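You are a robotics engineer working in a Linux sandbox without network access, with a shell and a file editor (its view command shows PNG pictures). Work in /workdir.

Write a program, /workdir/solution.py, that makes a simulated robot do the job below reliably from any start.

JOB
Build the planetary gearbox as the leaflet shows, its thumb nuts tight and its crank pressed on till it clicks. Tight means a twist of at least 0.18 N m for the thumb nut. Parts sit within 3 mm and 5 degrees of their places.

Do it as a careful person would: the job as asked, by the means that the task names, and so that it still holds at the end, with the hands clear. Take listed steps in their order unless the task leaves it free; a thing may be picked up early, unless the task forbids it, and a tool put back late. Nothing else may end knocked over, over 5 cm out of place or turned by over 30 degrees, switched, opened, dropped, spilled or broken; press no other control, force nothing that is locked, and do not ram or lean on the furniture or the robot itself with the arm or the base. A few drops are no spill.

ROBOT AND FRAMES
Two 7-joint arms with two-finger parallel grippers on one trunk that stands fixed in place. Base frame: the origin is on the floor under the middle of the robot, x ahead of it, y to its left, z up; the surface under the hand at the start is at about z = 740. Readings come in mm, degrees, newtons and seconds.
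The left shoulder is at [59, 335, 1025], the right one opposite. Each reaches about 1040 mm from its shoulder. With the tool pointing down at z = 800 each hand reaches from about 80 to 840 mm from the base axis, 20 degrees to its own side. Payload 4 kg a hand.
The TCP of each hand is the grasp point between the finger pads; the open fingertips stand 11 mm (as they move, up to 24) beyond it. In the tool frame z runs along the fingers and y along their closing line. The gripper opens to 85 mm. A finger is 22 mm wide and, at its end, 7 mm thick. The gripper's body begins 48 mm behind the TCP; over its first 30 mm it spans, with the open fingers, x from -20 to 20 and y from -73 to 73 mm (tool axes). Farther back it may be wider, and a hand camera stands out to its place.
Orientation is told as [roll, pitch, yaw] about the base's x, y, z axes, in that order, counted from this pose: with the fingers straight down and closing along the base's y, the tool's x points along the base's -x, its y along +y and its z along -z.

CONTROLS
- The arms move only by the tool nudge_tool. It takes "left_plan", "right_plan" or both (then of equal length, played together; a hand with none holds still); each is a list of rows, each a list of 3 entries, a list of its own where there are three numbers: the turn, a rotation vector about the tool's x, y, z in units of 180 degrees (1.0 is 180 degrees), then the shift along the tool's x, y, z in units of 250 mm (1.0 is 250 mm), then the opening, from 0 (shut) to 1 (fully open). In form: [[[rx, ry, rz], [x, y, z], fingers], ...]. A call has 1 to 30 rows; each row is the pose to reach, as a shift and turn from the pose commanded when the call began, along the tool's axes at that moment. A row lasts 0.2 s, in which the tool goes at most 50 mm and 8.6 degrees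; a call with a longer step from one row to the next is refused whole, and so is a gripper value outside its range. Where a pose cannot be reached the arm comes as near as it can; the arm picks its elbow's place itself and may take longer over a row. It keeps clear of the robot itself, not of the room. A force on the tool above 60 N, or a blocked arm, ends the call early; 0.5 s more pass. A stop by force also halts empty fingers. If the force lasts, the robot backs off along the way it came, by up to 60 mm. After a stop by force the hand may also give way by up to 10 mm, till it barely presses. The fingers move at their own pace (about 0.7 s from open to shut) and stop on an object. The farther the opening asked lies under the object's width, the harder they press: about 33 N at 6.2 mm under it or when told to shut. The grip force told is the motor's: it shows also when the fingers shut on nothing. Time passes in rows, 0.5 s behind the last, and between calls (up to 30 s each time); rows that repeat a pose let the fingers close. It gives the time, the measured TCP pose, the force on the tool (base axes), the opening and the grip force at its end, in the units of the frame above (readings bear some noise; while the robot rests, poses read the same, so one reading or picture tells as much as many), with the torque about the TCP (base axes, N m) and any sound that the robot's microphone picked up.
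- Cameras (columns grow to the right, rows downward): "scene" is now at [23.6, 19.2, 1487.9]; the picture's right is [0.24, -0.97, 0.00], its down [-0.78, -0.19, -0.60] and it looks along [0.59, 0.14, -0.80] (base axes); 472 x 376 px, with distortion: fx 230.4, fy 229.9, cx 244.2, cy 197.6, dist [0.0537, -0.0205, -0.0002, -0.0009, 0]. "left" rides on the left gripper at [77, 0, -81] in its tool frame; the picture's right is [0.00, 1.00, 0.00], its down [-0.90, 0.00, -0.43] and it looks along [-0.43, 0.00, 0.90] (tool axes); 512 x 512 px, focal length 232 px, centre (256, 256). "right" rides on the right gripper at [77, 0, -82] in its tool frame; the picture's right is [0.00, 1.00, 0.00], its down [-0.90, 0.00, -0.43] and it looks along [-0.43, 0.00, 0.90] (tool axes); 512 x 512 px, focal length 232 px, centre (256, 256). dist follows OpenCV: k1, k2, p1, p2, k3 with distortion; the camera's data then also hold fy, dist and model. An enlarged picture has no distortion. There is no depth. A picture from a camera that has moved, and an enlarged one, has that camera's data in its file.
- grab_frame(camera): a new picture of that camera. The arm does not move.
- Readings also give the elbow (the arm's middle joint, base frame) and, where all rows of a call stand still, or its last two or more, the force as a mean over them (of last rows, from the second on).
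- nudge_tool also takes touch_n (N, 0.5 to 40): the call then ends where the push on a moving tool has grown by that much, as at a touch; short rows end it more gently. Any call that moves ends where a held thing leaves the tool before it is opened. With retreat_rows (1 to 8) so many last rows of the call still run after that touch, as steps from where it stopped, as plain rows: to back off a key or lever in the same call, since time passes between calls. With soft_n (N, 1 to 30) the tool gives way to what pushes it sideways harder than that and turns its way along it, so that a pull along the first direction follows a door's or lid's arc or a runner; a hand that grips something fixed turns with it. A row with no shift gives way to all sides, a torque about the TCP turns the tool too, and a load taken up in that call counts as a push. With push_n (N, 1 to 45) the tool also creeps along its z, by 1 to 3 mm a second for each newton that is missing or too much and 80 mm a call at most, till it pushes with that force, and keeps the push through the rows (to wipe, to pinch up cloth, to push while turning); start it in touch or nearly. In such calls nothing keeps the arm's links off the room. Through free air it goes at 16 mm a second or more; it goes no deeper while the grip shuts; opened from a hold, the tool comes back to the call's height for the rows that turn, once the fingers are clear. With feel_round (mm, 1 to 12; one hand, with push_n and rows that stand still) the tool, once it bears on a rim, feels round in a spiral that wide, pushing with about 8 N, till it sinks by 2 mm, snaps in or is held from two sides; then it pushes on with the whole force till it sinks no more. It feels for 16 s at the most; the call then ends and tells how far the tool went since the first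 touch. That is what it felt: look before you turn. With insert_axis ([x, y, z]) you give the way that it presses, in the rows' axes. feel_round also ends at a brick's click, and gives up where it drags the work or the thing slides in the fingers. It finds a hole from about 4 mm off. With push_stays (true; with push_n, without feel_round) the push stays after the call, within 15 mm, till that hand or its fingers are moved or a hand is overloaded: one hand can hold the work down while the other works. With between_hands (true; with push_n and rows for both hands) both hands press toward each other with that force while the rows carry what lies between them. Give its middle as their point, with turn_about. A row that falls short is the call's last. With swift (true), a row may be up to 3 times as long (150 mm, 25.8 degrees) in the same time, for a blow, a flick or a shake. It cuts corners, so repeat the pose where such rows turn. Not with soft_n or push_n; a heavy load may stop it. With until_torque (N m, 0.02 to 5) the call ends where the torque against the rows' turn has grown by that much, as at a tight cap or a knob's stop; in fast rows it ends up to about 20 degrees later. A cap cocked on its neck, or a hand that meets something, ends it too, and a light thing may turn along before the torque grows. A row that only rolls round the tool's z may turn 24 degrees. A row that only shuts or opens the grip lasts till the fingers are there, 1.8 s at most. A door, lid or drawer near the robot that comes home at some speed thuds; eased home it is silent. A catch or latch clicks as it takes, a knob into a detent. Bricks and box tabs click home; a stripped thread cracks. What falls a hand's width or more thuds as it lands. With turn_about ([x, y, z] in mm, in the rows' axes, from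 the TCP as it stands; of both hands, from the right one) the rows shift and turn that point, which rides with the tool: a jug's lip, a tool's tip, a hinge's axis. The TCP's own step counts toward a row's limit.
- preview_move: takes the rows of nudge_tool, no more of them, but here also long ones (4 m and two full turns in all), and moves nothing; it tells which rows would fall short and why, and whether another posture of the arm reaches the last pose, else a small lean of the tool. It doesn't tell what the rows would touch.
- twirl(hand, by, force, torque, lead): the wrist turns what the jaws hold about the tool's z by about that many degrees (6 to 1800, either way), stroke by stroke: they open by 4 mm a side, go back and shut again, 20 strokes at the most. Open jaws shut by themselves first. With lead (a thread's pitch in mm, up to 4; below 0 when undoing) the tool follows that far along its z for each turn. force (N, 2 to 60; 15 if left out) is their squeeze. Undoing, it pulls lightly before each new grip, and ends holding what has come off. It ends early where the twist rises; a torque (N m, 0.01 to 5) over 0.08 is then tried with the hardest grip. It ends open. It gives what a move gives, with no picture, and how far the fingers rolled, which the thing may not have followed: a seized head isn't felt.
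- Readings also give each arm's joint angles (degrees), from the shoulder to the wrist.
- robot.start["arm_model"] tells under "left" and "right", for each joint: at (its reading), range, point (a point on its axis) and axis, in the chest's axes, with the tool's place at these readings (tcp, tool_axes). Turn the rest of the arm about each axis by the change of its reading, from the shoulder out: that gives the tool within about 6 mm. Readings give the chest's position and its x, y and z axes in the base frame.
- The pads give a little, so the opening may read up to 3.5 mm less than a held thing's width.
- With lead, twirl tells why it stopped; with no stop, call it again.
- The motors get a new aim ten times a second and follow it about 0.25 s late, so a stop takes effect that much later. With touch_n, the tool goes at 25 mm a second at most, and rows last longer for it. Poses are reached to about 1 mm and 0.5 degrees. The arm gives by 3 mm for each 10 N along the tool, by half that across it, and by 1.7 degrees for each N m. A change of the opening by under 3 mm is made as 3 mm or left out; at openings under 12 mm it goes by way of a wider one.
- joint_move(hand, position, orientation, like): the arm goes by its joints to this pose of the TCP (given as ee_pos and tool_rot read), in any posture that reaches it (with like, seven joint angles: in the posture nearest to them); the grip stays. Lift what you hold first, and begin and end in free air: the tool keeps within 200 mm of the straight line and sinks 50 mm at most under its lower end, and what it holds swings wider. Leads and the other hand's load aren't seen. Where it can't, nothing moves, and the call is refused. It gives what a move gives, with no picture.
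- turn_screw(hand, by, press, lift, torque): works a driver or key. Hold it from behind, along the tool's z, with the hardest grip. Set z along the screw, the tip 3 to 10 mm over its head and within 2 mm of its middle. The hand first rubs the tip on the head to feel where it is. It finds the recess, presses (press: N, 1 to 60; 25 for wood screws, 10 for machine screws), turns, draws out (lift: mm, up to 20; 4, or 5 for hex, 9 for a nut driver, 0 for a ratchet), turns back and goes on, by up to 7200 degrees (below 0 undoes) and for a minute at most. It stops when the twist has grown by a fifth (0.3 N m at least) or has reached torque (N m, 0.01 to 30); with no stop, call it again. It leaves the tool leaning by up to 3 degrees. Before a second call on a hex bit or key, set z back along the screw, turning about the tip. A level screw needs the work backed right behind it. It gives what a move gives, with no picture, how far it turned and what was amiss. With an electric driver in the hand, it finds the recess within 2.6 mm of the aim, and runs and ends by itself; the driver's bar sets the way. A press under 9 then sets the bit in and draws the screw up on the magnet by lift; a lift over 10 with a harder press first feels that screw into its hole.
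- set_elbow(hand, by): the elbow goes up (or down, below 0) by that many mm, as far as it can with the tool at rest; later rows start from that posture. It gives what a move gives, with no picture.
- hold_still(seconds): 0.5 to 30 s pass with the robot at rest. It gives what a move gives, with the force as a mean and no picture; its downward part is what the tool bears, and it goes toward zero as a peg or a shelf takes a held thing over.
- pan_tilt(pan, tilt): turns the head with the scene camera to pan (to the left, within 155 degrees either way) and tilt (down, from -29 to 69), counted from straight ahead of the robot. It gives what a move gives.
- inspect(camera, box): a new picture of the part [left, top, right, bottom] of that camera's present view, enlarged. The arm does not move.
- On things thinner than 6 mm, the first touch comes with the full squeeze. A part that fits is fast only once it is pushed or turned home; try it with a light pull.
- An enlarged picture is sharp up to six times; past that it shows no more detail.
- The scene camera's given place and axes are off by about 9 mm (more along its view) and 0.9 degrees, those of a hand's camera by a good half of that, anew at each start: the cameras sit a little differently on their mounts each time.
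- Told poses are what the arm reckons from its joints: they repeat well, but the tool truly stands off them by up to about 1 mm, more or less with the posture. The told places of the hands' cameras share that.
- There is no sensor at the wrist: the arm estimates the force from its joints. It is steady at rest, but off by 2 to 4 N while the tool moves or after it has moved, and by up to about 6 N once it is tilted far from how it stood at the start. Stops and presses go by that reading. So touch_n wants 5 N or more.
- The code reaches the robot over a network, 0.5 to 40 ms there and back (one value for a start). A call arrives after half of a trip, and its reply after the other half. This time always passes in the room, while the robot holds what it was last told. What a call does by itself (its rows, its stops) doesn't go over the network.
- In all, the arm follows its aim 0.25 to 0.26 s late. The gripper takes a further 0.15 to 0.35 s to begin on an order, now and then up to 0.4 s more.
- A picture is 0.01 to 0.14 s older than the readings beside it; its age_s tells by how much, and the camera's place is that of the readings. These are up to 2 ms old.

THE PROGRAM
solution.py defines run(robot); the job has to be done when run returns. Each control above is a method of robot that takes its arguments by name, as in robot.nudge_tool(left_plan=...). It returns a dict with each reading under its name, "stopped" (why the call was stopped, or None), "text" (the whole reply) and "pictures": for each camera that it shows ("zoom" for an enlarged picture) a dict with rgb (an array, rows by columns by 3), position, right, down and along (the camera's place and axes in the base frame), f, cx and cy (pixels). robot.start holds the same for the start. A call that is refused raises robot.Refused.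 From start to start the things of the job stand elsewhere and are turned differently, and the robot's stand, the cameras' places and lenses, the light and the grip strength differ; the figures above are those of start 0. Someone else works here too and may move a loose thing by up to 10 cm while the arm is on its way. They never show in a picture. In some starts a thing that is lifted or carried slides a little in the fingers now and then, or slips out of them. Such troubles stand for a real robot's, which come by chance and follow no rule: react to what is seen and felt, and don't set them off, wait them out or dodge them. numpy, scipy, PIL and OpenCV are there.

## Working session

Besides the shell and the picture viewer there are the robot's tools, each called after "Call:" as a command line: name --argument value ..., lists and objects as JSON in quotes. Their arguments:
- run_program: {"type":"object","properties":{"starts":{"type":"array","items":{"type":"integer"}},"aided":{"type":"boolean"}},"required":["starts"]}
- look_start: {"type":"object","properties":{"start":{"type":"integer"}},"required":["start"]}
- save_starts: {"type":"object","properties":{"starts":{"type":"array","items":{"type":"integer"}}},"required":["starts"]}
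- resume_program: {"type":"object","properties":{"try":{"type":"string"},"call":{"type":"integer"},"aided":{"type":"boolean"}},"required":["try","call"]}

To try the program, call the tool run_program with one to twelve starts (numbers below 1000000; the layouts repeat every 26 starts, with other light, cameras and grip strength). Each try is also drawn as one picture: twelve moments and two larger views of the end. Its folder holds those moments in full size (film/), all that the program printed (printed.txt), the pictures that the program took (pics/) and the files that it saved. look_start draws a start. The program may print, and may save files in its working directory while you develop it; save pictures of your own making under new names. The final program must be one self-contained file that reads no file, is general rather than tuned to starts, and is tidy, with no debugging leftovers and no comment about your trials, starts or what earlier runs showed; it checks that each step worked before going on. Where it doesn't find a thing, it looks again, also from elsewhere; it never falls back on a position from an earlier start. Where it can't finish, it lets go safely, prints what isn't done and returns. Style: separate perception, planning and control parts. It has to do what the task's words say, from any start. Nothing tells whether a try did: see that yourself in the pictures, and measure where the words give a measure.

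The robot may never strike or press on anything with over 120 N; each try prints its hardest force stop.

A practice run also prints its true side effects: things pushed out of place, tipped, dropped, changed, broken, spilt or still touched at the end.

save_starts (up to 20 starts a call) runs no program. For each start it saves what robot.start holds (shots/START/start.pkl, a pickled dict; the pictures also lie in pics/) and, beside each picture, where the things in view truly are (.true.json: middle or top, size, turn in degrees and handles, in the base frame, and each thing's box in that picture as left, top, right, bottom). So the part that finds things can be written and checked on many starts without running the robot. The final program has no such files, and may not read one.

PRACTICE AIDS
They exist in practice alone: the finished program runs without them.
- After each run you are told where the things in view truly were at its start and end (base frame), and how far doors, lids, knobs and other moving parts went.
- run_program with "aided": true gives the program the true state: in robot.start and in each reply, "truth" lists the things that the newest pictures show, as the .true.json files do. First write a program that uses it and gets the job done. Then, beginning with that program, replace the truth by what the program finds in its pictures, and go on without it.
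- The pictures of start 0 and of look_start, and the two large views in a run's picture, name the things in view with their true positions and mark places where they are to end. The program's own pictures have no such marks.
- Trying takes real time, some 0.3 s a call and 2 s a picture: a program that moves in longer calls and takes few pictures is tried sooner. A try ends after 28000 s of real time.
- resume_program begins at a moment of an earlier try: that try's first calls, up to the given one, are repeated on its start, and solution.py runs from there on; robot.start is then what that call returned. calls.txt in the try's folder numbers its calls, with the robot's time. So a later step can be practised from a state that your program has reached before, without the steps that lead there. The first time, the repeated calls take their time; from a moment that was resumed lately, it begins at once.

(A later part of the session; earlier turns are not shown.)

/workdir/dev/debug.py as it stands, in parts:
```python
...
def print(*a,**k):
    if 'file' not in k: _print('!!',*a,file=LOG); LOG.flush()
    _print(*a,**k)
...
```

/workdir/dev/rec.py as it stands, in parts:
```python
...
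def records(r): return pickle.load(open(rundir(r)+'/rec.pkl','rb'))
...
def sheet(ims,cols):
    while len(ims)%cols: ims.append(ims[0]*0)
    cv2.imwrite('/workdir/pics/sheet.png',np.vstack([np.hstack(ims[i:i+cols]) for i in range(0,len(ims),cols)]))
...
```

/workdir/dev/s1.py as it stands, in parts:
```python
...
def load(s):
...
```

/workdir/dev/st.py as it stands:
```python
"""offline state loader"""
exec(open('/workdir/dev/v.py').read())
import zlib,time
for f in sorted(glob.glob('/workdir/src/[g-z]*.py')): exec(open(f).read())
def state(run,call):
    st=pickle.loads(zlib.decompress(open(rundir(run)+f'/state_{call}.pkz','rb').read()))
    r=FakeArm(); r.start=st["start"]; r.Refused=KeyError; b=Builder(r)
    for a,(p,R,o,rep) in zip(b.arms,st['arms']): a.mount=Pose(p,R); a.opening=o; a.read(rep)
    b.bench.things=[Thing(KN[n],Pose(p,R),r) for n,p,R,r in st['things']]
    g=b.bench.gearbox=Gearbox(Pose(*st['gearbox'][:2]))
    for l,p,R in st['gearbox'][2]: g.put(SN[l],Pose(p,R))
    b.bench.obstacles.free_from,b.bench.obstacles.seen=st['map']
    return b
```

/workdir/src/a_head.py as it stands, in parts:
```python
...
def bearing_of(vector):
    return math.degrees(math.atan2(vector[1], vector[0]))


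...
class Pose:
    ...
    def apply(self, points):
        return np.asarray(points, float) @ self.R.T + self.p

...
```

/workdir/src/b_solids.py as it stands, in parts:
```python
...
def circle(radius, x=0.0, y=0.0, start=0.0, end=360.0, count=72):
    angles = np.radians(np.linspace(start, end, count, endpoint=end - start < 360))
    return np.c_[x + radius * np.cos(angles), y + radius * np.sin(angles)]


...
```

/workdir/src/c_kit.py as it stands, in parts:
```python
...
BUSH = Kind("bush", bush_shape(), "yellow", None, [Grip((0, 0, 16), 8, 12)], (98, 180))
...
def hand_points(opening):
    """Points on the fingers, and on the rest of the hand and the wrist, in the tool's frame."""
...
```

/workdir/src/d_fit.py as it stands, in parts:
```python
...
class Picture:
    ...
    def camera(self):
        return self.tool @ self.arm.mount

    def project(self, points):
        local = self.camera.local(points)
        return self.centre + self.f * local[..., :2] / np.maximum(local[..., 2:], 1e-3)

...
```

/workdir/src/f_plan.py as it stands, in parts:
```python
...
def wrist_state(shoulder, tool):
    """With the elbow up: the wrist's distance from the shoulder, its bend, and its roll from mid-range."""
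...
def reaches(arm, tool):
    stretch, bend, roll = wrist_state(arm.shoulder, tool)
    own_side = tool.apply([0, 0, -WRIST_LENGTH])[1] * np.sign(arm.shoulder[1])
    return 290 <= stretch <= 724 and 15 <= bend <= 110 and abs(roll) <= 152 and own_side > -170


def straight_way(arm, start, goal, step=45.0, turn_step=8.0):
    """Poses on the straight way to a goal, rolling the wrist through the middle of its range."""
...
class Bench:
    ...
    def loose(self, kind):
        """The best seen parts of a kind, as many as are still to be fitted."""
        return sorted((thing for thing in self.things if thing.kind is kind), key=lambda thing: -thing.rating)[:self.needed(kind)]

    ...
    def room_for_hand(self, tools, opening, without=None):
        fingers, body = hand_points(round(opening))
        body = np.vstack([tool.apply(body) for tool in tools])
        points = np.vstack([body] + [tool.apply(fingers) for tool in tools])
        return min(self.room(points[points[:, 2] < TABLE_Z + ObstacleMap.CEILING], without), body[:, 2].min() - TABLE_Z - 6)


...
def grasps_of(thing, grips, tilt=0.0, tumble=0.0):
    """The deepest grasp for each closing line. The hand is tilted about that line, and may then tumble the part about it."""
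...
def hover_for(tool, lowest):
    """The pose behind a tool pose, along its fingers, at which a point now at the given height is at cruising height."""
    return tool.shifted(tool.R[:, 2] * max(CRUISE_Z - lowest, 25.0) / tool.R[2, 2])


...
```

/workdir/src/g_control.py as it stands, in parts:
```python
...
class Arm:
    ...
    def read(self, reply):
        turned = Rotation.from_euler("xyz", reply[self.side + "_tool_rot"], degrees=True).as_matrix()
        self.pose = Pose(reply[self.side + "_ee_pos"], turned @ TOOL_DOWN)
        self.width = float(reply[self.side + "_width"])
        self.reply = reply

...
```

View /workdir/pics/sheet.png

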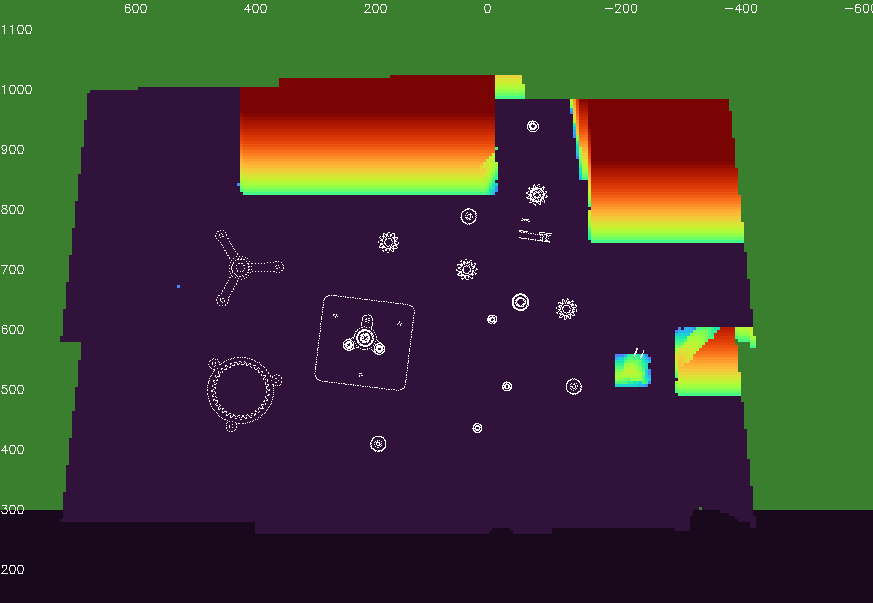

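```bash
cd /workdir && cat dev/map.py dev/v.py dev/rec.py dev/t_b.py dev/ed.py dev/sum.py; ls shots; ls runs/020_start4; grep -n "bench:\|!!" runs/020_start4/log.txt | cut -c1-900 | head -20
```

```text
exec(open('/workdir/dev/st.py').read())
def mapim(b):
    m=b.bench.obstacles; h=m.heights
    im=cv2.applyColorMap(np.clip(np.sqrt(h/350)*255,0,255).astype(np.uint8),cv2.COLORMAP_TURBO); im[~m.seen]//=2
    im=cv2.resize(im,None,fx=3,fy=3,interpolation=cv2.INTER_NEAREST)
    for t in b.bench.everything:
        for p in t.points[::5]: 
            u=((p[:2]-m.LOW)/m.CELL*3+1).astype(int); im[u[0],u[1]]=255
    im=np.ascontiguousarray(im[::-1,::-1])
    for x in range(200,1150,100): cv2.putText(im,str(x),(0,im.shape[0]-int((x-150)*.6)),0,.4,(255,255,255))
    for y in range(-600,800,200): cv2.putText(im,str(y),(im.shape[1]-int((y+650)*.6),12),0,.4,(255,255,255))
    return im
if __name__=='__main__' or 1:
    if len(sys.argv)>2: sheet([mapim(state(*a.split(':'))) for a in sys.argv[2:]],int(sys.argv[1]))
exec(open('/workdir/dev/rec.py').read().split("if __name__")[0])
import sys,glob,pickle
for f in sorted(glob.glob('/workdir/src/[a-f]*.py')): exec(open(f).read())
np.set_printoptions(precision=2,suppress=True,linewidth=170)
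KN={k.name:k for k in KINDS}; SN={s.label:s for s in LEAFLET}
class FakeArm: pass
def rundir(r): return sorted(glob.glob(f'/workdir/runs/{r}*'))[0]
def records(r): return pickle.load(open(rundir(r)+'/rec.pkl','rb'))
def pic(d,mount=None):
    a=FakeArm(); a.mount=Pose(*(mount or d['mount'])); a.side=d['side']
    return Picture(dict(rgb=cv2.imdecode(d['jpg'],1),f=d['f'],cx=d['centre'][0]+.5,cy=d['centre'][1]+.5),a,Pose(*d['tool']),d['opening'])
def gearbox(d):
    g=Gearbox(Pose(*d['gearbox'][:2]))
    for l,p,R in d['gearbox'][2]: g.fitted[SN[l]]=Thing(SN[l].kind,Pose(p,R))
    g.kind=g.as_kind(); return g
def draw(p,solids,size=512,others=()):
    im=cv2.resize(p.rgb[:,:,::-1],(size,size),interpolation=cv2.INTER_CUBIC); s=size/512
    for (sh,po),col in zip(solids,[(0,255,0),(255,0,255),(0,255,255)]*9):
        for u,v in (Trace(sh,po,p,others).pixels+.5)*s-.5: cv2.circle(im,(int(u*16),int(v*16)),9,col,-1,cv2.LINE_AA,4)
    return im
def sheet(ims,cols):
    while len(ims)%cols: ims.append(ims[0]*0)
    cv2.imwrite('/workdir/pics/sheet.png',np.vstack([np.hstack(ims[i:i+cols]) for i in range(0,len(ims),cols)]))
def numbers(t):
    out=[]
    for a in t.split(','):
        b=a.split('-'); out+=range(int(b[0]),int(b[-1])+1)
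    return out
if __name__=='__main__':
    R=records(sys.argv[1]); ims=[]; size=int(sys.argv[4]) if len(sys.argv)>4 else 400
    for i in numbers(sys.argv[2]):
        if i>=len(R): break
        d=R[i]; last={}
        for n,p,M,s in d['fits']:
            if n!='group' or n not in last: last[n]=Pose(p,M)
        so=[(gearbox(d).kind.shape if n=='group' else KN[n].shape,po) for n,po in last.items()] if len(sys.argv)<6 else []
        im=draw(pic(d),so,size); cv2.putText(im,f"{i} {d['step']}",(4,16),0,.55,(0,255,255),1); ims.append(im)
    sheet(ims,int(sys.argv[3]) if len(sys.argv)>3 else 4)
exec(open('/workdir/dev/st.py').read())
b=state('020_start3',763); t=b.bench.loose(CRANK)[0]; st=LEAFLET[-1]; g=b.bench.gearbox
print(t.pose.p,t.pose.yaw,t.pose.lean,g.pose.p,g.pose.yaw,g.seat_for(st).yaw)
gs=list(grasps_of(t,CRANK.grips)); print(len(gs))
for gr in gs:
    tool=t.pose@gr.tool; s=g.seat_for(st)@gr.tool
    print(np.round(wrist_state(b.left.shoulder,tool)),room_to_come(b.bench,b.left,gr,t.pose,CRANK,gr.opening,t),np.round(wrist_state(b.left.shoulder,s)),best_seating(b.bench,b.left,gr,st,g.seat_for(st))[1])
def sub(f,a,b):
    f='/workdir/src/'+f; s=open(f).read(); assert s.count(a)==1,(f,a,s.count(a)); open(f,'w').write(s.replace(a,b))
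def between(f,a,b,new):
    f='/workdir/src/'+f; s=open(f).read(); assert s.count(a)==1,(f,a,s.count(a)); i=s.index(a); j=s.index(b,i); open(f,'w').write(s[:i]+new+s[j:])
"""sum.py RUN : one line per step"""
import sys,glob,re
for d in sorted(glob.glob(f'/workdir/runs/{sys.argv[1]}*')):
    print('==',d.split('/')[-1]); out=''
    for l in open(d+'/log.txt'):
        l=l.rstrip()
        if l.startswith('STEP'):
            if out: print(out)
            m=re.match(r'STEP (.*) call (\d+)',l); out=f'{m[1].replace(" gear","").replace("thumb ","")} @{m[2]}:'; inl=0
        elif l.startswith('  take'): m=re.search(r'take (\w).*tilt (\d+)',l); out+=f' T{m[1]}{m[2] if m[2]!="0" else ""}'
        elif l.startswith('  set down'): out+=' D'
        elif l.startswith('   held'):
            m=re.search(r'sup ([\d.]+) d \[(.*?)\] \[(.*?)\]',l); dd=max(abs(float(x)) for x in m[2].split())
            if dd>1.2 or float(m[1])<.6: out+=f' h({m[1]} {dd:.1f})'
        elif l.startswith('     stop') and 'touch' in l: out+='.'
        elif 'feel_round' in l: out+=' FR'
        elif l.startswith('   lowered'): m=re.search(r'lowered (\w)\w+ \[(.*?)\]',l); v=[float(x) for x in m[2].split()]; out+=f' L{m[1]}{v[2]:.1f}'
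        elif l.startswith('   onpin'): m=re.search(r'sup ([\d.]+) d \[(.*?)\]',l); out+=f' on({m[1]} {float(m[2].split()[2]):.1f})'
        elif l.startswith('!!'): out+=' '+l.split(': ',1)[-1].join('<>')[:90]
        elif 'twirl' in l: m=re.search(r"'stopped': (\S+).*rolled': ([-\d.]+)",l); out+=f' {float(m[2]):.0f}{"" if m[1].startswith("None") else "!"}'
        elif "'heard'" in l and l.startswith('     >'): out+=' '+re.search(r"'heard': '(.*?)'",l)[1].upper()
    print(out)
0
1
10
11
12
2
3
4
5
6
7
8
9
calls.txt
film
film.png
log.txt
pics
printed.txt
rec.pkl
solution.py
state_113.pkz
state_136.pkz
state_148.pkz
state_170.pkz
state_207.pkz
state_213.pkz
state_216.pkz
state_219.pkz
state_222.pkz
state_225.pkz
state_228.pkz
state_231.pkz
state_234.pkz
state_86.pkz
1:  bench: bearing 660,-62 l0 r0.71; bearing 576,-43 l0 r0.69; bridge 690,410 l0 r0.90; bush 563,12 l0 r0.83; bush 574,17 l0 r0.78; bush 778,224 l0 r0.72; bush 954,-77 l0 r0.64; carrier 649,536 l0 r0.70; crank 777,-84 l90 r0.75; gearbox 579,194 l0 r1.00; planet gear 649,-140 l0 r0.83; planet gear 745,155 l0 r0.83; planet gear 700,25 l0 r0.82; ring gear 492,403 l0 r0.78; spacer 617,-18 l0 r0.79; spacer 505,-43 l0 r0.77; spacer 437,6 l0 r0.75; spacer 516,-35 l0 r0.73; spacer 625,-13 l0 r0.73; spacer 578,-252 l90 r0.38; sun gear 838,-85 l0 r0.69; thumb nut 410,172 l0 r0.78; thumb nut 788,22 l0 r0.68; thumb nut 517,-154 l0 r0.67; thumb nut 804,28 l0 r0.66
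32:  bench: bearing 650,-65 l0 r0.70; bearing 568,-46 l0 r0.69; bridge 694,410 l0 r0.90; bush 567,13 l0 r0.83; bush 781,224 l0 r0.70; bush 943,-85 l0 r0.63; carrier 653,536 l0 r0.70; crank 769,-90 l90 r0.75; gearbox 583,195 l0 r1.00; planet gear 749,156 l0 r0.83; planet gear 638,-142 l0 r0.83; planet gear 703,26 l0 r0.82; ring gear 495,404 l0 r0.79; spacer 621,-17 l0 r0.78; spacer 509,-41 l0 r0.76; spacer 440,7 l0 r0.75; spacer 564,-262 l90 r0.42; sun gear 828,-92 l0 r0.70; thumb nut 414,173 l0 r0.79; thumb nut 509,-154 l0 r0.69; thumb nut 792,22 l0 r0.69
63:!! bush 1: the fingers missed the bush
64:  bench: bearing 650,-64 l0 r0.70; bridge 694,410 l0 r0.90; bush 579,95 l0 r0.83; bush 781,224 l0 r0.70; bush 943,-85 l0 r0.63; crank 769,-89 l90 r0.76; gearbox 582,195 l0 r1.00; planet gear 704,25 l0 r0.82; planet gear 638,-141 l0 r0.82; planet gear 749,156 l0 r0.79; ring gear 495,404 l0 r0.79; spacer 621,-17 l0 r0.75; spacer 509,-42 l0 r0.69; spacer 440,8 l0 r0.67; spacer 564,-262 l90 r0.42; sun gear 828,-92 l0 r0.70; thumb nut 509,-153 l0 r0.73; thumb nut 793,22 l0 r0.72; thumb nut 414,173 l0 r0.79
104:!! bush 3: there is no way to take the bush
105:  bench: bearing 650,-64 l0 r0.70; bridge 694,410 l0 r0.90; bush 943,-85 l0 r0.63; crank 769,-89 l90 r0.76; gearbox 582,196 l0 r1.00; planet gear 704,25 l0 r0.82; planet gear 638,-141 l0 r0.82; planet gear 749,156 l0 r0.79; ring gear 495,404 l0 r0.79; spacer 621,-17 l0 r0.75; spacer 509,-42 l0 r0.69; spacer 440,8 l0 r0.67; spacer 564,-262 l90 r0.42; sun gear 828,-92 l0 r0.70; thumb nut 509,-153 l0 r0.73; thumb nut 793,22 l0 r0.72; thumb nut 414,173 l0 r0.79
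107:!! bush 3: there is no way to take the bush
108:  bench: bearing 650,-64 l0 r0.70; bridge 694,410 l0 r0.90; bush 943,-85 l0 r0.63; crank 769,-89 l90 r0.76; gearbox 582,196 l0 r1.00; planet gear 704,25 l0 r0.82; planet gear 638,-141 l0 r0.82; planet gear 749,156 l0 r0.79; ring gear 495,404 l0 r0.79; spacer 621,-17 l0 r0.75; spacer 509,-42 l0 r0.69; spacer 440,8 l0 r0.67; spacer 564,-262 l90 r0.42; sun gear 828,-92 l0 r0.70; thumb nut 509,-153 l0 r0.73; thumb nut 793,22 l0 r0.72; thumb nut 414,173 l0 r0.79
110:!! bush 3: there is no way to take the bush
111:  bench: bearing 650,-64 l0 r0.70; bridge 694,410 l0 r0.90; bush 943,-85 l0 r0.63; crank 769,-89 l90 r0.76; gearbox 582,196 l0 r1.00; planet gear 704,25 l0 r0.82; planet gear 638,-141 l0 r0.82; planet gear 749,156 l0 r0.79; ring gear 495,404 l0 r0.79; spacer 621,-17 l0 r0.75; spacer 509,-42 l0 r0.69; spacer 440,8 l0 r0.67; spacer 564,-262 l90 r0.42; sun gear 828,-92 l0 r0.70; thumb nut 509,-153 l0 r0.73; thumb nut 793,22 l0 r0.72; thumb nut 414,173 l0 r0.79
113:!! bush 3: there is no way to take the bush
114:  bench: bearing 650,-64 l0 r0.70; bridge 694,410 l0 r0.90; bush 943,-85 l0 r0.63; crank 769,-89 l90 r0.76; gearbox 582,196 l0 r1.00; planet gear 704,25 l0 r0.82; planet gear 638,-141 l0 r0.82; planet gear 749,156 l0 r0.79; ring gear 495,404 l0 r0.79; spacer 621,-17 l0 r0.75; spacer 509,-42 l0 r0.69; spacer 440,8 l0 r0.67; spacer 564,-262 l90 r0.42; sun gear 828,-92 l0 r0.70; thumb nut 509,-153 l0 r0.73; thumb nut 793,22 l0 r0.72; thumb nut 414,173 l0 r0.79
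116:!! bush 3: there is no way to take the bush
117:  bench: bearing 650,-64 l0 r0.70; bridge 694,410 l0 r0.90; bush 943,-85 l0 r0.63; crank 769,-89 l90 r0.76; gearbox 582,196 l0 r1.00; planet gear 704,25 l0 r0.82; planet gear 638,-141 l0 r0.82; planet gear 749,156 l0 r0.79; ring gear 495,404 l0 r0.79; spacer 621,-17 l0 r0.75; spacer 509,-42 l0 r0.69; spacer 440,8 l0 r0.67; spacer 564,-262 l90 r0.42; sun gear 828,-92 l0 r0.70; thumb nut 509,-153 l0 r0.73; thumb nut 793,22 l0 r0.72; thumb nut 414,173 l0 r0.79
119:!! bush 3: there is no way to take the bush
120:  bench: bearing 650,-64 l0 r0.70; bridge 694,410 l0 r0.90; bush 943,-85 l0 r0.63; crank 769,-89 l90 r0.76; gearbox 582,196 l0 r1.00; planet gear 704,25 l0 r0.82; planet gear 638,-141 l0 r0.82; planet gear 749,156 l0 r0.79; ring gear 495,404 l0 r0.79; spacer 621,-17 l0 r0.75; spacer 509,-42 l0 r0.69; spacer 440,8 l0 r0.67; spacer 564,-262 l90 r0.42; sun gear 828,-92 l0 r0.70; thumb nut 509,-153 l0 r0.73; thumb nut 793,22 l0 r0.72; thumb nut 414,173 l0 r0.79
122:!! bush 3: there is no way to take the bush
123:  bench: bearing 650,-64 l0 r0.70; bridge 694,410 l0 r0.90; bush 943,-85 l0 r0.63; crank 769,-89 l90 r0.76; gearbox 582,196 l0 r1.00; planet gear 704,25 l0 r0.82; planet gear 638,-141 l0 r0.82; planet gear 749,156 l0 r0.79; ring gear 495,404 l0 r0.79; spacer 621,-17 l0 r0.75; spacer 509,-42 l0 r0.69; spacer 440,8 l0 r0.67; spacer 564,-262 l90 r0.42; sun gear 828,-92 l0 r0.70; thumb nut 509,-153 l0 r0.73; thumb nut 793,22 l0 r0.72; thumb nut 414,173 l0 r0.79
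125:!! bush 3: there is no way to take the bush
126:  bench: bearing 650,-64 l0 r0.70; bridge 694,410 l0 r0.90; bush 943,-85 l0 r0.63; crank 769,-89 l90 r0.76; gearbox 582,196 l0 r1.00; planet gear 704,25 l0 r0.82; planet gear 638,-141 l0 r0.82; planet gear 749,156 l0 r0.79; ring gear 495,404 l0 r0.79; spacer 621,-17 l0 r0.75; spacer 509,-42 l0 r0.69; spacer 440,8 l0 r0.67; spacer 564,-262 l90 r0.42; sun gear 828,-92 l0 r0.70; thumb nut 509,-153 l0 r0.73; thumb nut 793,22 l0 r0.72; thumb nut 414,173 l0 r0.79
```

```bash
cd /workdir && cat > dev/t_c.py <<'E'
exec(open('/workdir/dev/st.py').read())
b=state('020_start4',207); t=b.bench.loose(BUSH)[0]; print(t.pose.p)
B=b.bench
for arm in b.arms:
  for tilt in (12,24,35,45,55,65):
    for sign in (1,-1):
      res=[]
      for gr in grasps_of(t,BUSH.grips,sign*tilt):
        tool=t.pose@gr.tool; hover=hover_for(tool,740)
        ws=wrist_state(arm.shoulder,tool); wh=wrist_state(arm.shoulder,hover)
        if ws[0]>740: continue
        way=straight_way(arm,hover,tool,step=20)
        f,body=hand_points(round(gr.opening)); pts=np.vstack([w.apply(np.vstack([f,body])) for w in way])
        pts=pts[pts[:,2]<1090]
        things=B.things; B.things=[]; r0=B.room_for_hand(way,gr.opening,t); B.things=things
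        res.append((round(bearing_of(tool.R[:,2])),np.round(ws).tolist(),round(wh[0]),reaches(arm,tool),round(r0,1),round(B.room_for_hand(way,gr.opening,t),1)))
      for r in sorted(res,key=lambda r:-r[-2])[:3]: print(arm.side,sign*tilt,r)
E
python3 dev/t_c.py; ls shots/4/pics shots/4
```

```text
[942.69 -84.92 740.  ]
left 55 (-38, [722.0, 22.0, -48.0], 601, np.True_, -4.5, -4.5)
left 55 (-22, [714.0, 13.0, 16.0], 587, False, -4.5, -4.5)
left 55 (-8, [730.0, 30.0, 52.0], 616, False, -4.5, -4.5)
left -55 (-38, [722.0, 22.0, 132.0], 601, np.True_, np.float64(-14.3), np.float64(-14.3))
left -55 (-23, [714.0, 13.0, -164.0], 587, False, np.float64(-14.3), np.float64(-14.3))
left -55 (-8, [730.0, 30.0, -128.0], 616, False, np.float64(-14.3), np.float64(-14.3))
left 65 (-52, [738.0, 39.0, -75.0], 594, False, -4.5, -4.5)
left 65 (-38, [702.0, 17.0, -114.0], 519, np.True_, -4.5, -4.5)
left 65 (-22, [693.0, 9.0, 159.0], 499, False, -4.5, -4.5)
left -65 (-52, [738.0, 39.0, 105.0], 594, False, np.float64(-37.8), np.float64(-37.8))
left -65 (-38, [702.0, 17.0, 66.0], 519, np.True_, np.float64(-37.8), np.float64(-37.8))
left -65 (-23, [693.0, 9.0, -21.0], 499, False, np.float64(-37.8), np.float64(-37.8))
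right 35 (7, [731.0, 49.0, -13.0], 677, False, -4.5, -4.5)
right 35 (23, [731.0, 48.0, 12.0], 677, False, -4.5, -4.5)
right -35 (8, [731.0, 49.0, 167.0], 677, False, -4.5, -4.5)
right -35 (22, [731.0, 48.0, -168.0], 677, False, -4.5, -4.5)
right 45 (-8, [711.0, 35.0, -55.0], 639, np.True_, -4.5, -4.5)
right 45 (7, [690.0, 20.0, -29.0], 606, np.True_, -4.5, -4.5)
right 45 (23, [689.0, 20.0, 26.0], 605, np.True_, -4.5, -4.5)
right -45 (-8, [711.0, 35.0, 125.0], 639, np.True_, -4.5, -4.5)
right -45 (8, [690.0, 20.0, 151.0], 606, np.True_, -4.5, -4.5)
right -45 (22, [689.0, 20.0, -154.0], 605, False, -4.5, -4.5)
right 55 (-22, [729.0, 50.0, -80.0], 655, False, -4.5, -4.5)
right 55 (-8, [683.0, 27.0, -93.0], 578, np.True_, -4.5, -4.5)
right 55 (7, [658.0, 10.0, -112.0], 533, False, -4.5, -4.5)
right -55 (-23, [729.0, 50.0, 100.0], 655, False, np.float64(-14.3), np.float64(-14.3))
right -55 (-8, [683.0, 27.0, 87.0], 578, np.True_, np.float64(-14.3), np.float64(-14.3))
right -55 (8, [658.0, 10.0, 68.0], 533, False, np.float64(-14.3), np.float64(-14.3))
right 65 (-22, [719.0, 48.0, -101.0], 616, np.True_, -4.5, -4.5)
right 65 (-8, [668.0, 32.0, -127.0], 512, np.True_, -4.5, -6.5)
right 65 (7, [639.0, 24.0, -159.0], 448, False, -4.5, -5.3)
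right -65 (-23, [719.0, 48.0, 79.0], 616, np.True_, np.float64(-37.8), np.float64(-37.8))
right -65 (-8, [668.0, 32.0, 53.0], 512, np.True_, np.float64(-37.8), np.float64(-37.8))
right -65 (8, [639.0, 24.0, 21.0], 448, np.True_, np.float64(-37.8), np.float64(-37.8))
shots/4:
pics
start.pkl

shots/4/pics:
000_left.json
000_left.png
000_left.true.json
000_right.json
000_right.png
000_right.true.json
000_scene.json
000_scene.png
000_scene.true.json
```

```bash
cd /workdir && python3 -c "
import json
for c in ('scene','right'):
  for t in json.load(open(f'shots/4/pics/000_{c}.true.json')) if isinstance(json.load(open(f'shots/4/pics/000_{c}.true.json')),list) else [json.load(open(f'shots/4/pics/000_{c}.true.json'))]: print(str(t)[:300])
  break
"; python3 dev/rec.py 020_start4 0-8 3 400 x
```

```text
{'time_s': 0.0, 'things': [{'name': 'gearbox base', 'centre': [582.0, 195.0, 772.0], 'size': [152.0, 144.0, 64.0], 'yaw': 83.0, 'tilt': 0, 'foot_top_z': [740.0, 804.0], 'box': [212, 184, 258, 223]}, {'name': 'large bearing', 'centre': [650.0, -64.0, 744.0], 'size': [28.0, 28.0, 8.0], 'yaw': 35.0, 't
```

View /workdir/pics/sheet.png

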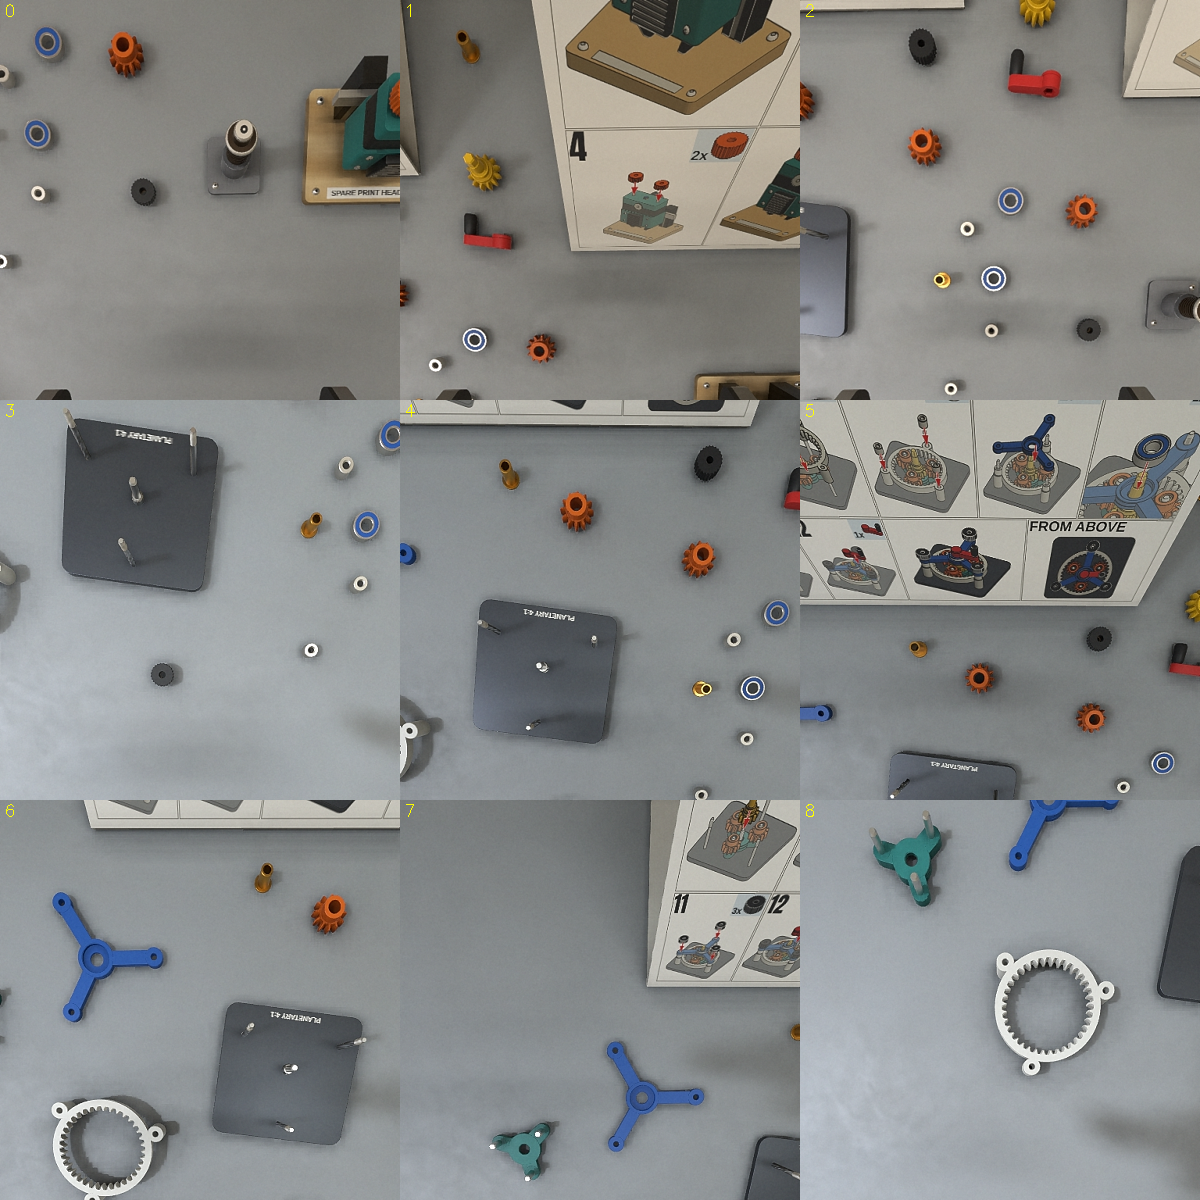

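```bash
cd /workdir && python3 -c "
import json
for s in range(13):
  seen={}
  for c in ('scene','right','left'):
    for t in json.load(open(f'shots/{s}/pics/000_{c}.true.json'))['things']: seen[(t['name'],tuple(t['centre']))]=t
  print(s,'; '.join(f\"{n} {c[0]:.0f},{c[1]:.0f},{c[2]:.0f} {t['size']} y{t['yaw']}\" for (n,c),t in seen.items() if not any(k in n for k in ('bearing','planet','spacer','ring','bridge','carrier','sun','bush','gearbox')) or c[0]>830))
"
```

```text
0 
1 
2 planet gear 833,-124,750 [34.0, 34.0, 21.0] y157.0
3 large bearing 846,-72,744 [28.0, 28.0, 8.0] y-132.0
4 brass bush 943,-84,751 [18.0, 18.0, 22.0] y135.0
5 
6 
7 
8 
9 
10 sun gear 915,-219,764 [34.0, 34.0, 49.0] y-29.0; thumb nut 768,-139,747 [26.0, 26.0, 15.0] y-174.0
11 
12 
```

```bash
cd /workdir && cat > dev/t_d.py <<'E'
exec(open('/workdir/dev/st.py').read())
R=records('020_start4'); b=state('020_start4',207)
print([(i,d['step'],d['side'],np.round(d['tool'][0])) for i,d in enumerate(R) if d['step']=='bush 3'])
ims=[]
for i in (1,2,5,[i for i,d in enumerate(R) if d['step']=='bush 3'][0]):
    d=R[i]; arm=getattr(b,d['side']); p=pic(d,(arm.mount.p,arm.mount.R))
    im=cv2.resize(p.rgb[:,:,::-1],(768,768),interpolation=cv2.INTER_CUBIC)
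    for x in range(700,1050,50):
        for y in range(-200,60,20):
            u,v=(p.project(np.array([x,y,740.]))+.5)*1.5
            cv2.circle(im,(int(u),int(v)),2,(0,0,255) if (x%100 or y%100) else (0,255,0),-1)
            if not (x%100 or y%100): cv2.putText(im,f'{x},{y}',(int(u),int(v)),0,.4,(0,255,255))
    print(i,p.camera.p)
    ims.append(im)
sheet(ims,2)
E
python3 dev/t_d.py
```

```text
[(55, 'bush 3', 'right', array([ 840.,  -83., 1007.])), (56, 'bush 3', 'right', array([ 840.,  -82., 1008.])), (57, 'bush 3', 'right', array([ 840.,  -83., 1008.])), (58, 'bush 3', 'right', array([ 840.,  -83., 1008.])), (59, 'bush 3', 'right', array([ 839.,  -82., 1007.])), (60, 'bush 3', 'right', array([ 840.,  -83., 1008.])), (61, 'bush 3', 'right', array([ 840.,  -82., 1007.])), (62, 'bush 3', 'right', array([ 840.,  -83., 1007.]))]
1 [ 712.83 -211.82 1102.68]
2 [ 561.62  -53.47 1102.52]
5 [ 740.55  131.69 1109.01]
55 [ 842.82  -85.55 1109.67]
```

View /workdir/pics/sheet.png

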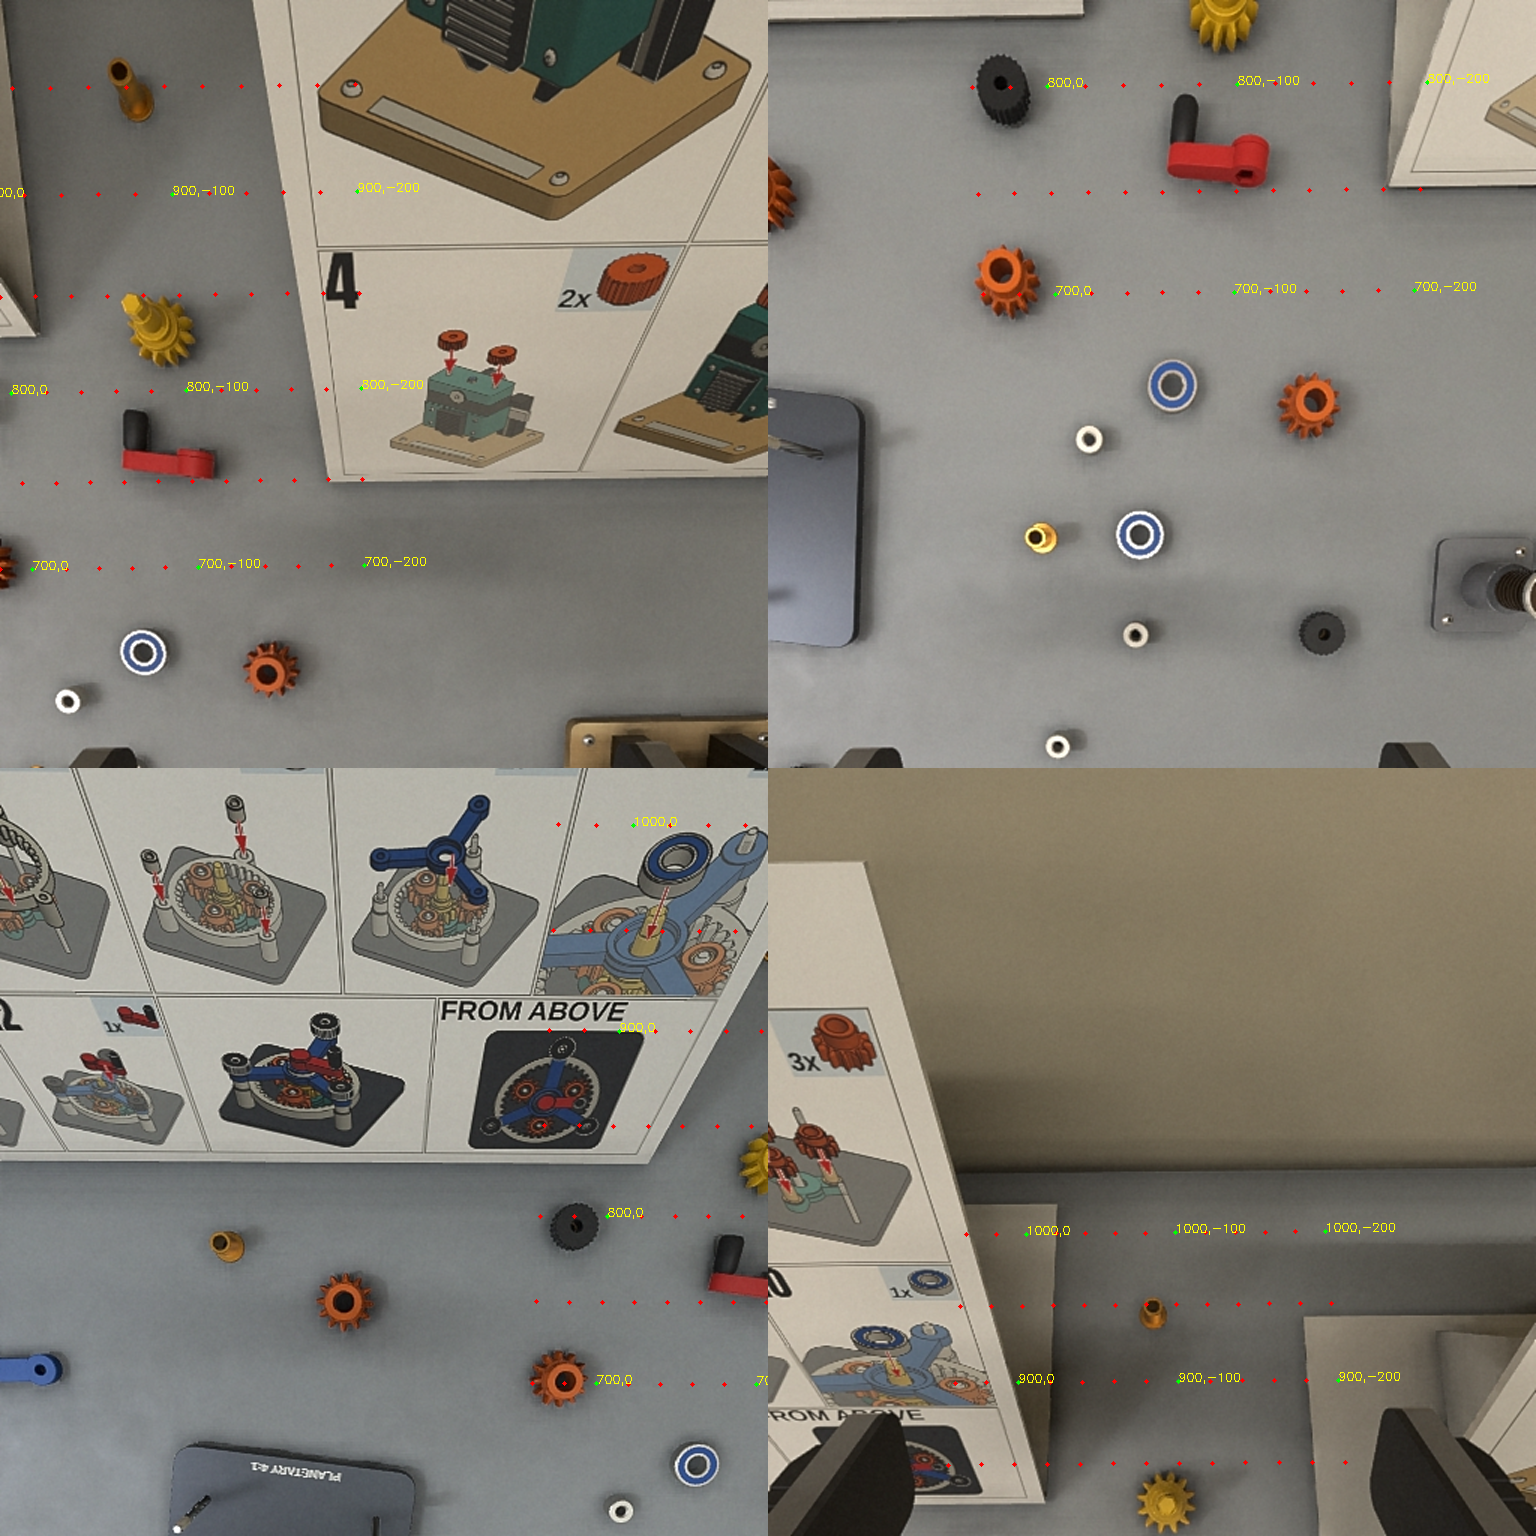

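```bash
cd /workdir && grep -h "> twirl" runs/019*/log.txt runs/020*/log.txt | python3 -c "
import sys,re,collections
c=collections.Counter()
for l in sys.stdin:
    m=re.search(r\"'by': (\d+).*'stopped': (None|'.*?'|\\\".*?\\\")(,.*?)\}\",l); c[(m[1],m[2])]+=1
for k,v in c.items(): print(v,k)
"; grep -h "> twirl" runs/020_start0/log.txt | cut -c1-420 | head -12; python3 dev/sum.py 020 | grep -i "nut\|=="
```

```text
48 ('1800', 'None')
23 ('1800', "'the twist at the wrist rose to the torque asked for'")
13 ('25', 'None')
10 ('25', "'the twist at the wrist rose to the torque asked for'")
1 ('1800', "'it turns too hard, or the strokes slip, at about 0.28 N m'")
1 ('1800', "'the grip shut on nothing'")
     > twirl {'hand': 'left', 'by': 1800, 'lead': 1.0, 'torque': 0.3} {'stopped': None, 'clock': 1008.8, 'fingers rolled': 910.0, 'strokes': 6} [651.8, 178.8, 828.8] [-1.2, -0.9, 0.0] [0.16, -0.18, -0.12] 38.8
     > twirl {'hand': 'left', 'by': 1800, 'lead': 1.0, 'torque': 0.3} {'stopped': None, 'clock': 1068.3, 'fingers rolled': 710.0, 'strokes': 5} [651.9, 179.2, 826.3] [-0.5, 0.3, 0.7] [0.2, 0.2, 0.09] 38.8
     > twirl {'hand': 'left', 'by': 1800, 'lead': 1.0, 'torque': 0.3} {'stopped': 'the twist at the wrist rose to the torque asked for', 'clock': 1139.1, 'fingers rolled': 553.0, 'strokes': 7} [652.6, 178.9, 824.9] [-2.1, 1.4, -1.2] [-0.21, -0.34, 0.04] 38.5
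     > twirl {'hand': 'left', 'by': 25, 'lead': 1.0, 'torque': 0.35} {'stopped': None, 'clock': 1152.3, 'fingers rolled': 25.0, 'strokes': 2} [652.5, 178.7, 825.0] [-3.0, 0.5, -1.7] [0.11, -0.39, 0.11] 38.5
     > twirl {'hand': 'left', 'by': 1800, 'lead': 1.0, 'torque': 0.3} {'stopped': None, 'clock': 1254.7, 'fingers rolled': 920.0, 'strokes': 6} [565.5, 241.1, 828.9] [-1.2, 1.3, -0.7] [-0.17, -0.06, 0.01] 38.5
     > twirl {'hand': 'left', 'by': 1800, 'lead': 1.0, 'torque': 0.3} {'stopped': None, 'clock': 1327.2, 'fingers rolled': 900.0, 'strokes': 6} [564.4, 241.0, 826.5] [-1.7, -0.2, 0.3] [0.34, -0.2, -0.07] 38.5
     > twirl {'hand': 'left', 'by': 1800, 'lead': 1.0, 'torque': 0.3} {'stopped': 'the twist at the wrist rose to the torque asked for', 'clock': 1367.5, 'fingers rolled': 320.0, 'strokes': 4} [564.3, 241.3, 825.8] [-1.8, -0.1, -0.2] [0.12, -0.15, 0.08] 38.8
     > twirl {'hand': 'left', 'by': 25, 'lead': 1.0, 'torque': 0.35} {'stopped': None, 'clock': 1380.0, 'fingers rolled': 25.0, 'strokes': 2} [564.4, 241.2, 825.9] [-0.8, -0.3, -1.7] [0.17, -0.02, -0.03] 39.5
     > twirl {'hand': 'left', 'by': 1800, 'lead': 1.0, 'torque': 0.3} {'stopped': None, 'clock': 1533.3, 'fingers rolled': 910.0, 'strokes': 6} [553.9, 134.6, 828.2] [-2.3, 0.4, -0.8] [0.12, -0.05, 0.1] 38.5
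     > twirl {'hand': 'left', 'by': 1800, 'lead': 1.0, 'torque': 0.3} {'stopped': None, 'clock': 1592.8, 'fingers rolled': 720.0, 'strokes': 5} [553.8, 134.8, 827.3] [-1.6, 0.2, 0.0] [0.22, -0.06, -0.05] 38.5
     > twirl {'hand': 'left', 'by': 1800, 'lead': 1.0, 'torque': 0.3} {'stopped': 'the twist at the wrist rose to the torque asked for', 'clock': 1655.6, 'fingers rolled': 553.0, 'strokes': 6} [553.7, 134.8, 826.4] [-2.2, 0.7, -1.8] [0.05, -0.16, -0.1] 38.5
     > twirl {'hand': 'left', 'by': 25, 'lead': 1.0, 'torque': 0.35} {'stopped': 'the twist at the wrist rose to the torque asked for', 'clock': 1667.3, 'fingers rolled': 1.0, 'strokes': 2} [553.6, 134.7, 826.6] [-3.2, -0.3, -1.4] [0.17, -0.21, -0.08] 38.5
== 020_start0
nut 1 @484: Tl LT6.8 910 710 553! 25 on(0.80 0.4)
nut 2 @511: Tl LT5.8 920 900 320! 25 on(0.69 -0.3)
nut 3 @536: Tr D. Tl LT6.4 910 720 553! 1! on(0.78 -0.3)
== 020_start3
nut 1 @606: Tl LT6.1 910 900 373! 13! on(0.80 -0.1)
nut 2 @632: Tl LT5.7 900 720 553! 25 on(0.79 -0.4)
nut 3 @657: Tl LT5.4 930 900 322! 25 on(0.76 -0.1)
== 020_start4
== 020_start5
nut 1 @521: Tl12 D Tl LT6.2 910 720 543! 1! on(0.72 0.2)
nut 2 @562: Tr12 D. Tl LT4.9 930 720 490! 2! on(0.78 -0.6)
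nut 3 @605: Tr D. Tl LT5.8 910 720 541! 1! on(0.84 -0.6)
== 020_start7
nut 1 @553: Tl LT6.5 940 900 432! 25 on(0.73 0.3)
nut 2 @579: Tl LT6.5 940 900 322! 1! on(0.81 -0.0)
nut 3 @605: Tr12 D. Tl LT6.1 950 710 502! 25 on(0.78 -0.5)
== 020_start8
nut 1 @611: Tr D. Tl LT5.9 910 720 500! 150! <the gearbox is not where it was> on(0.88 -0.5)
nut 2 @662: Tl24 D h(0.88 1.3). Tl LT6.5 890 900 398! 25 on(0.85 -0.4)
nut 3 @702: Tr D. Tl LT6.4 880 720 579! 25 on(0.85 -0.7)
```

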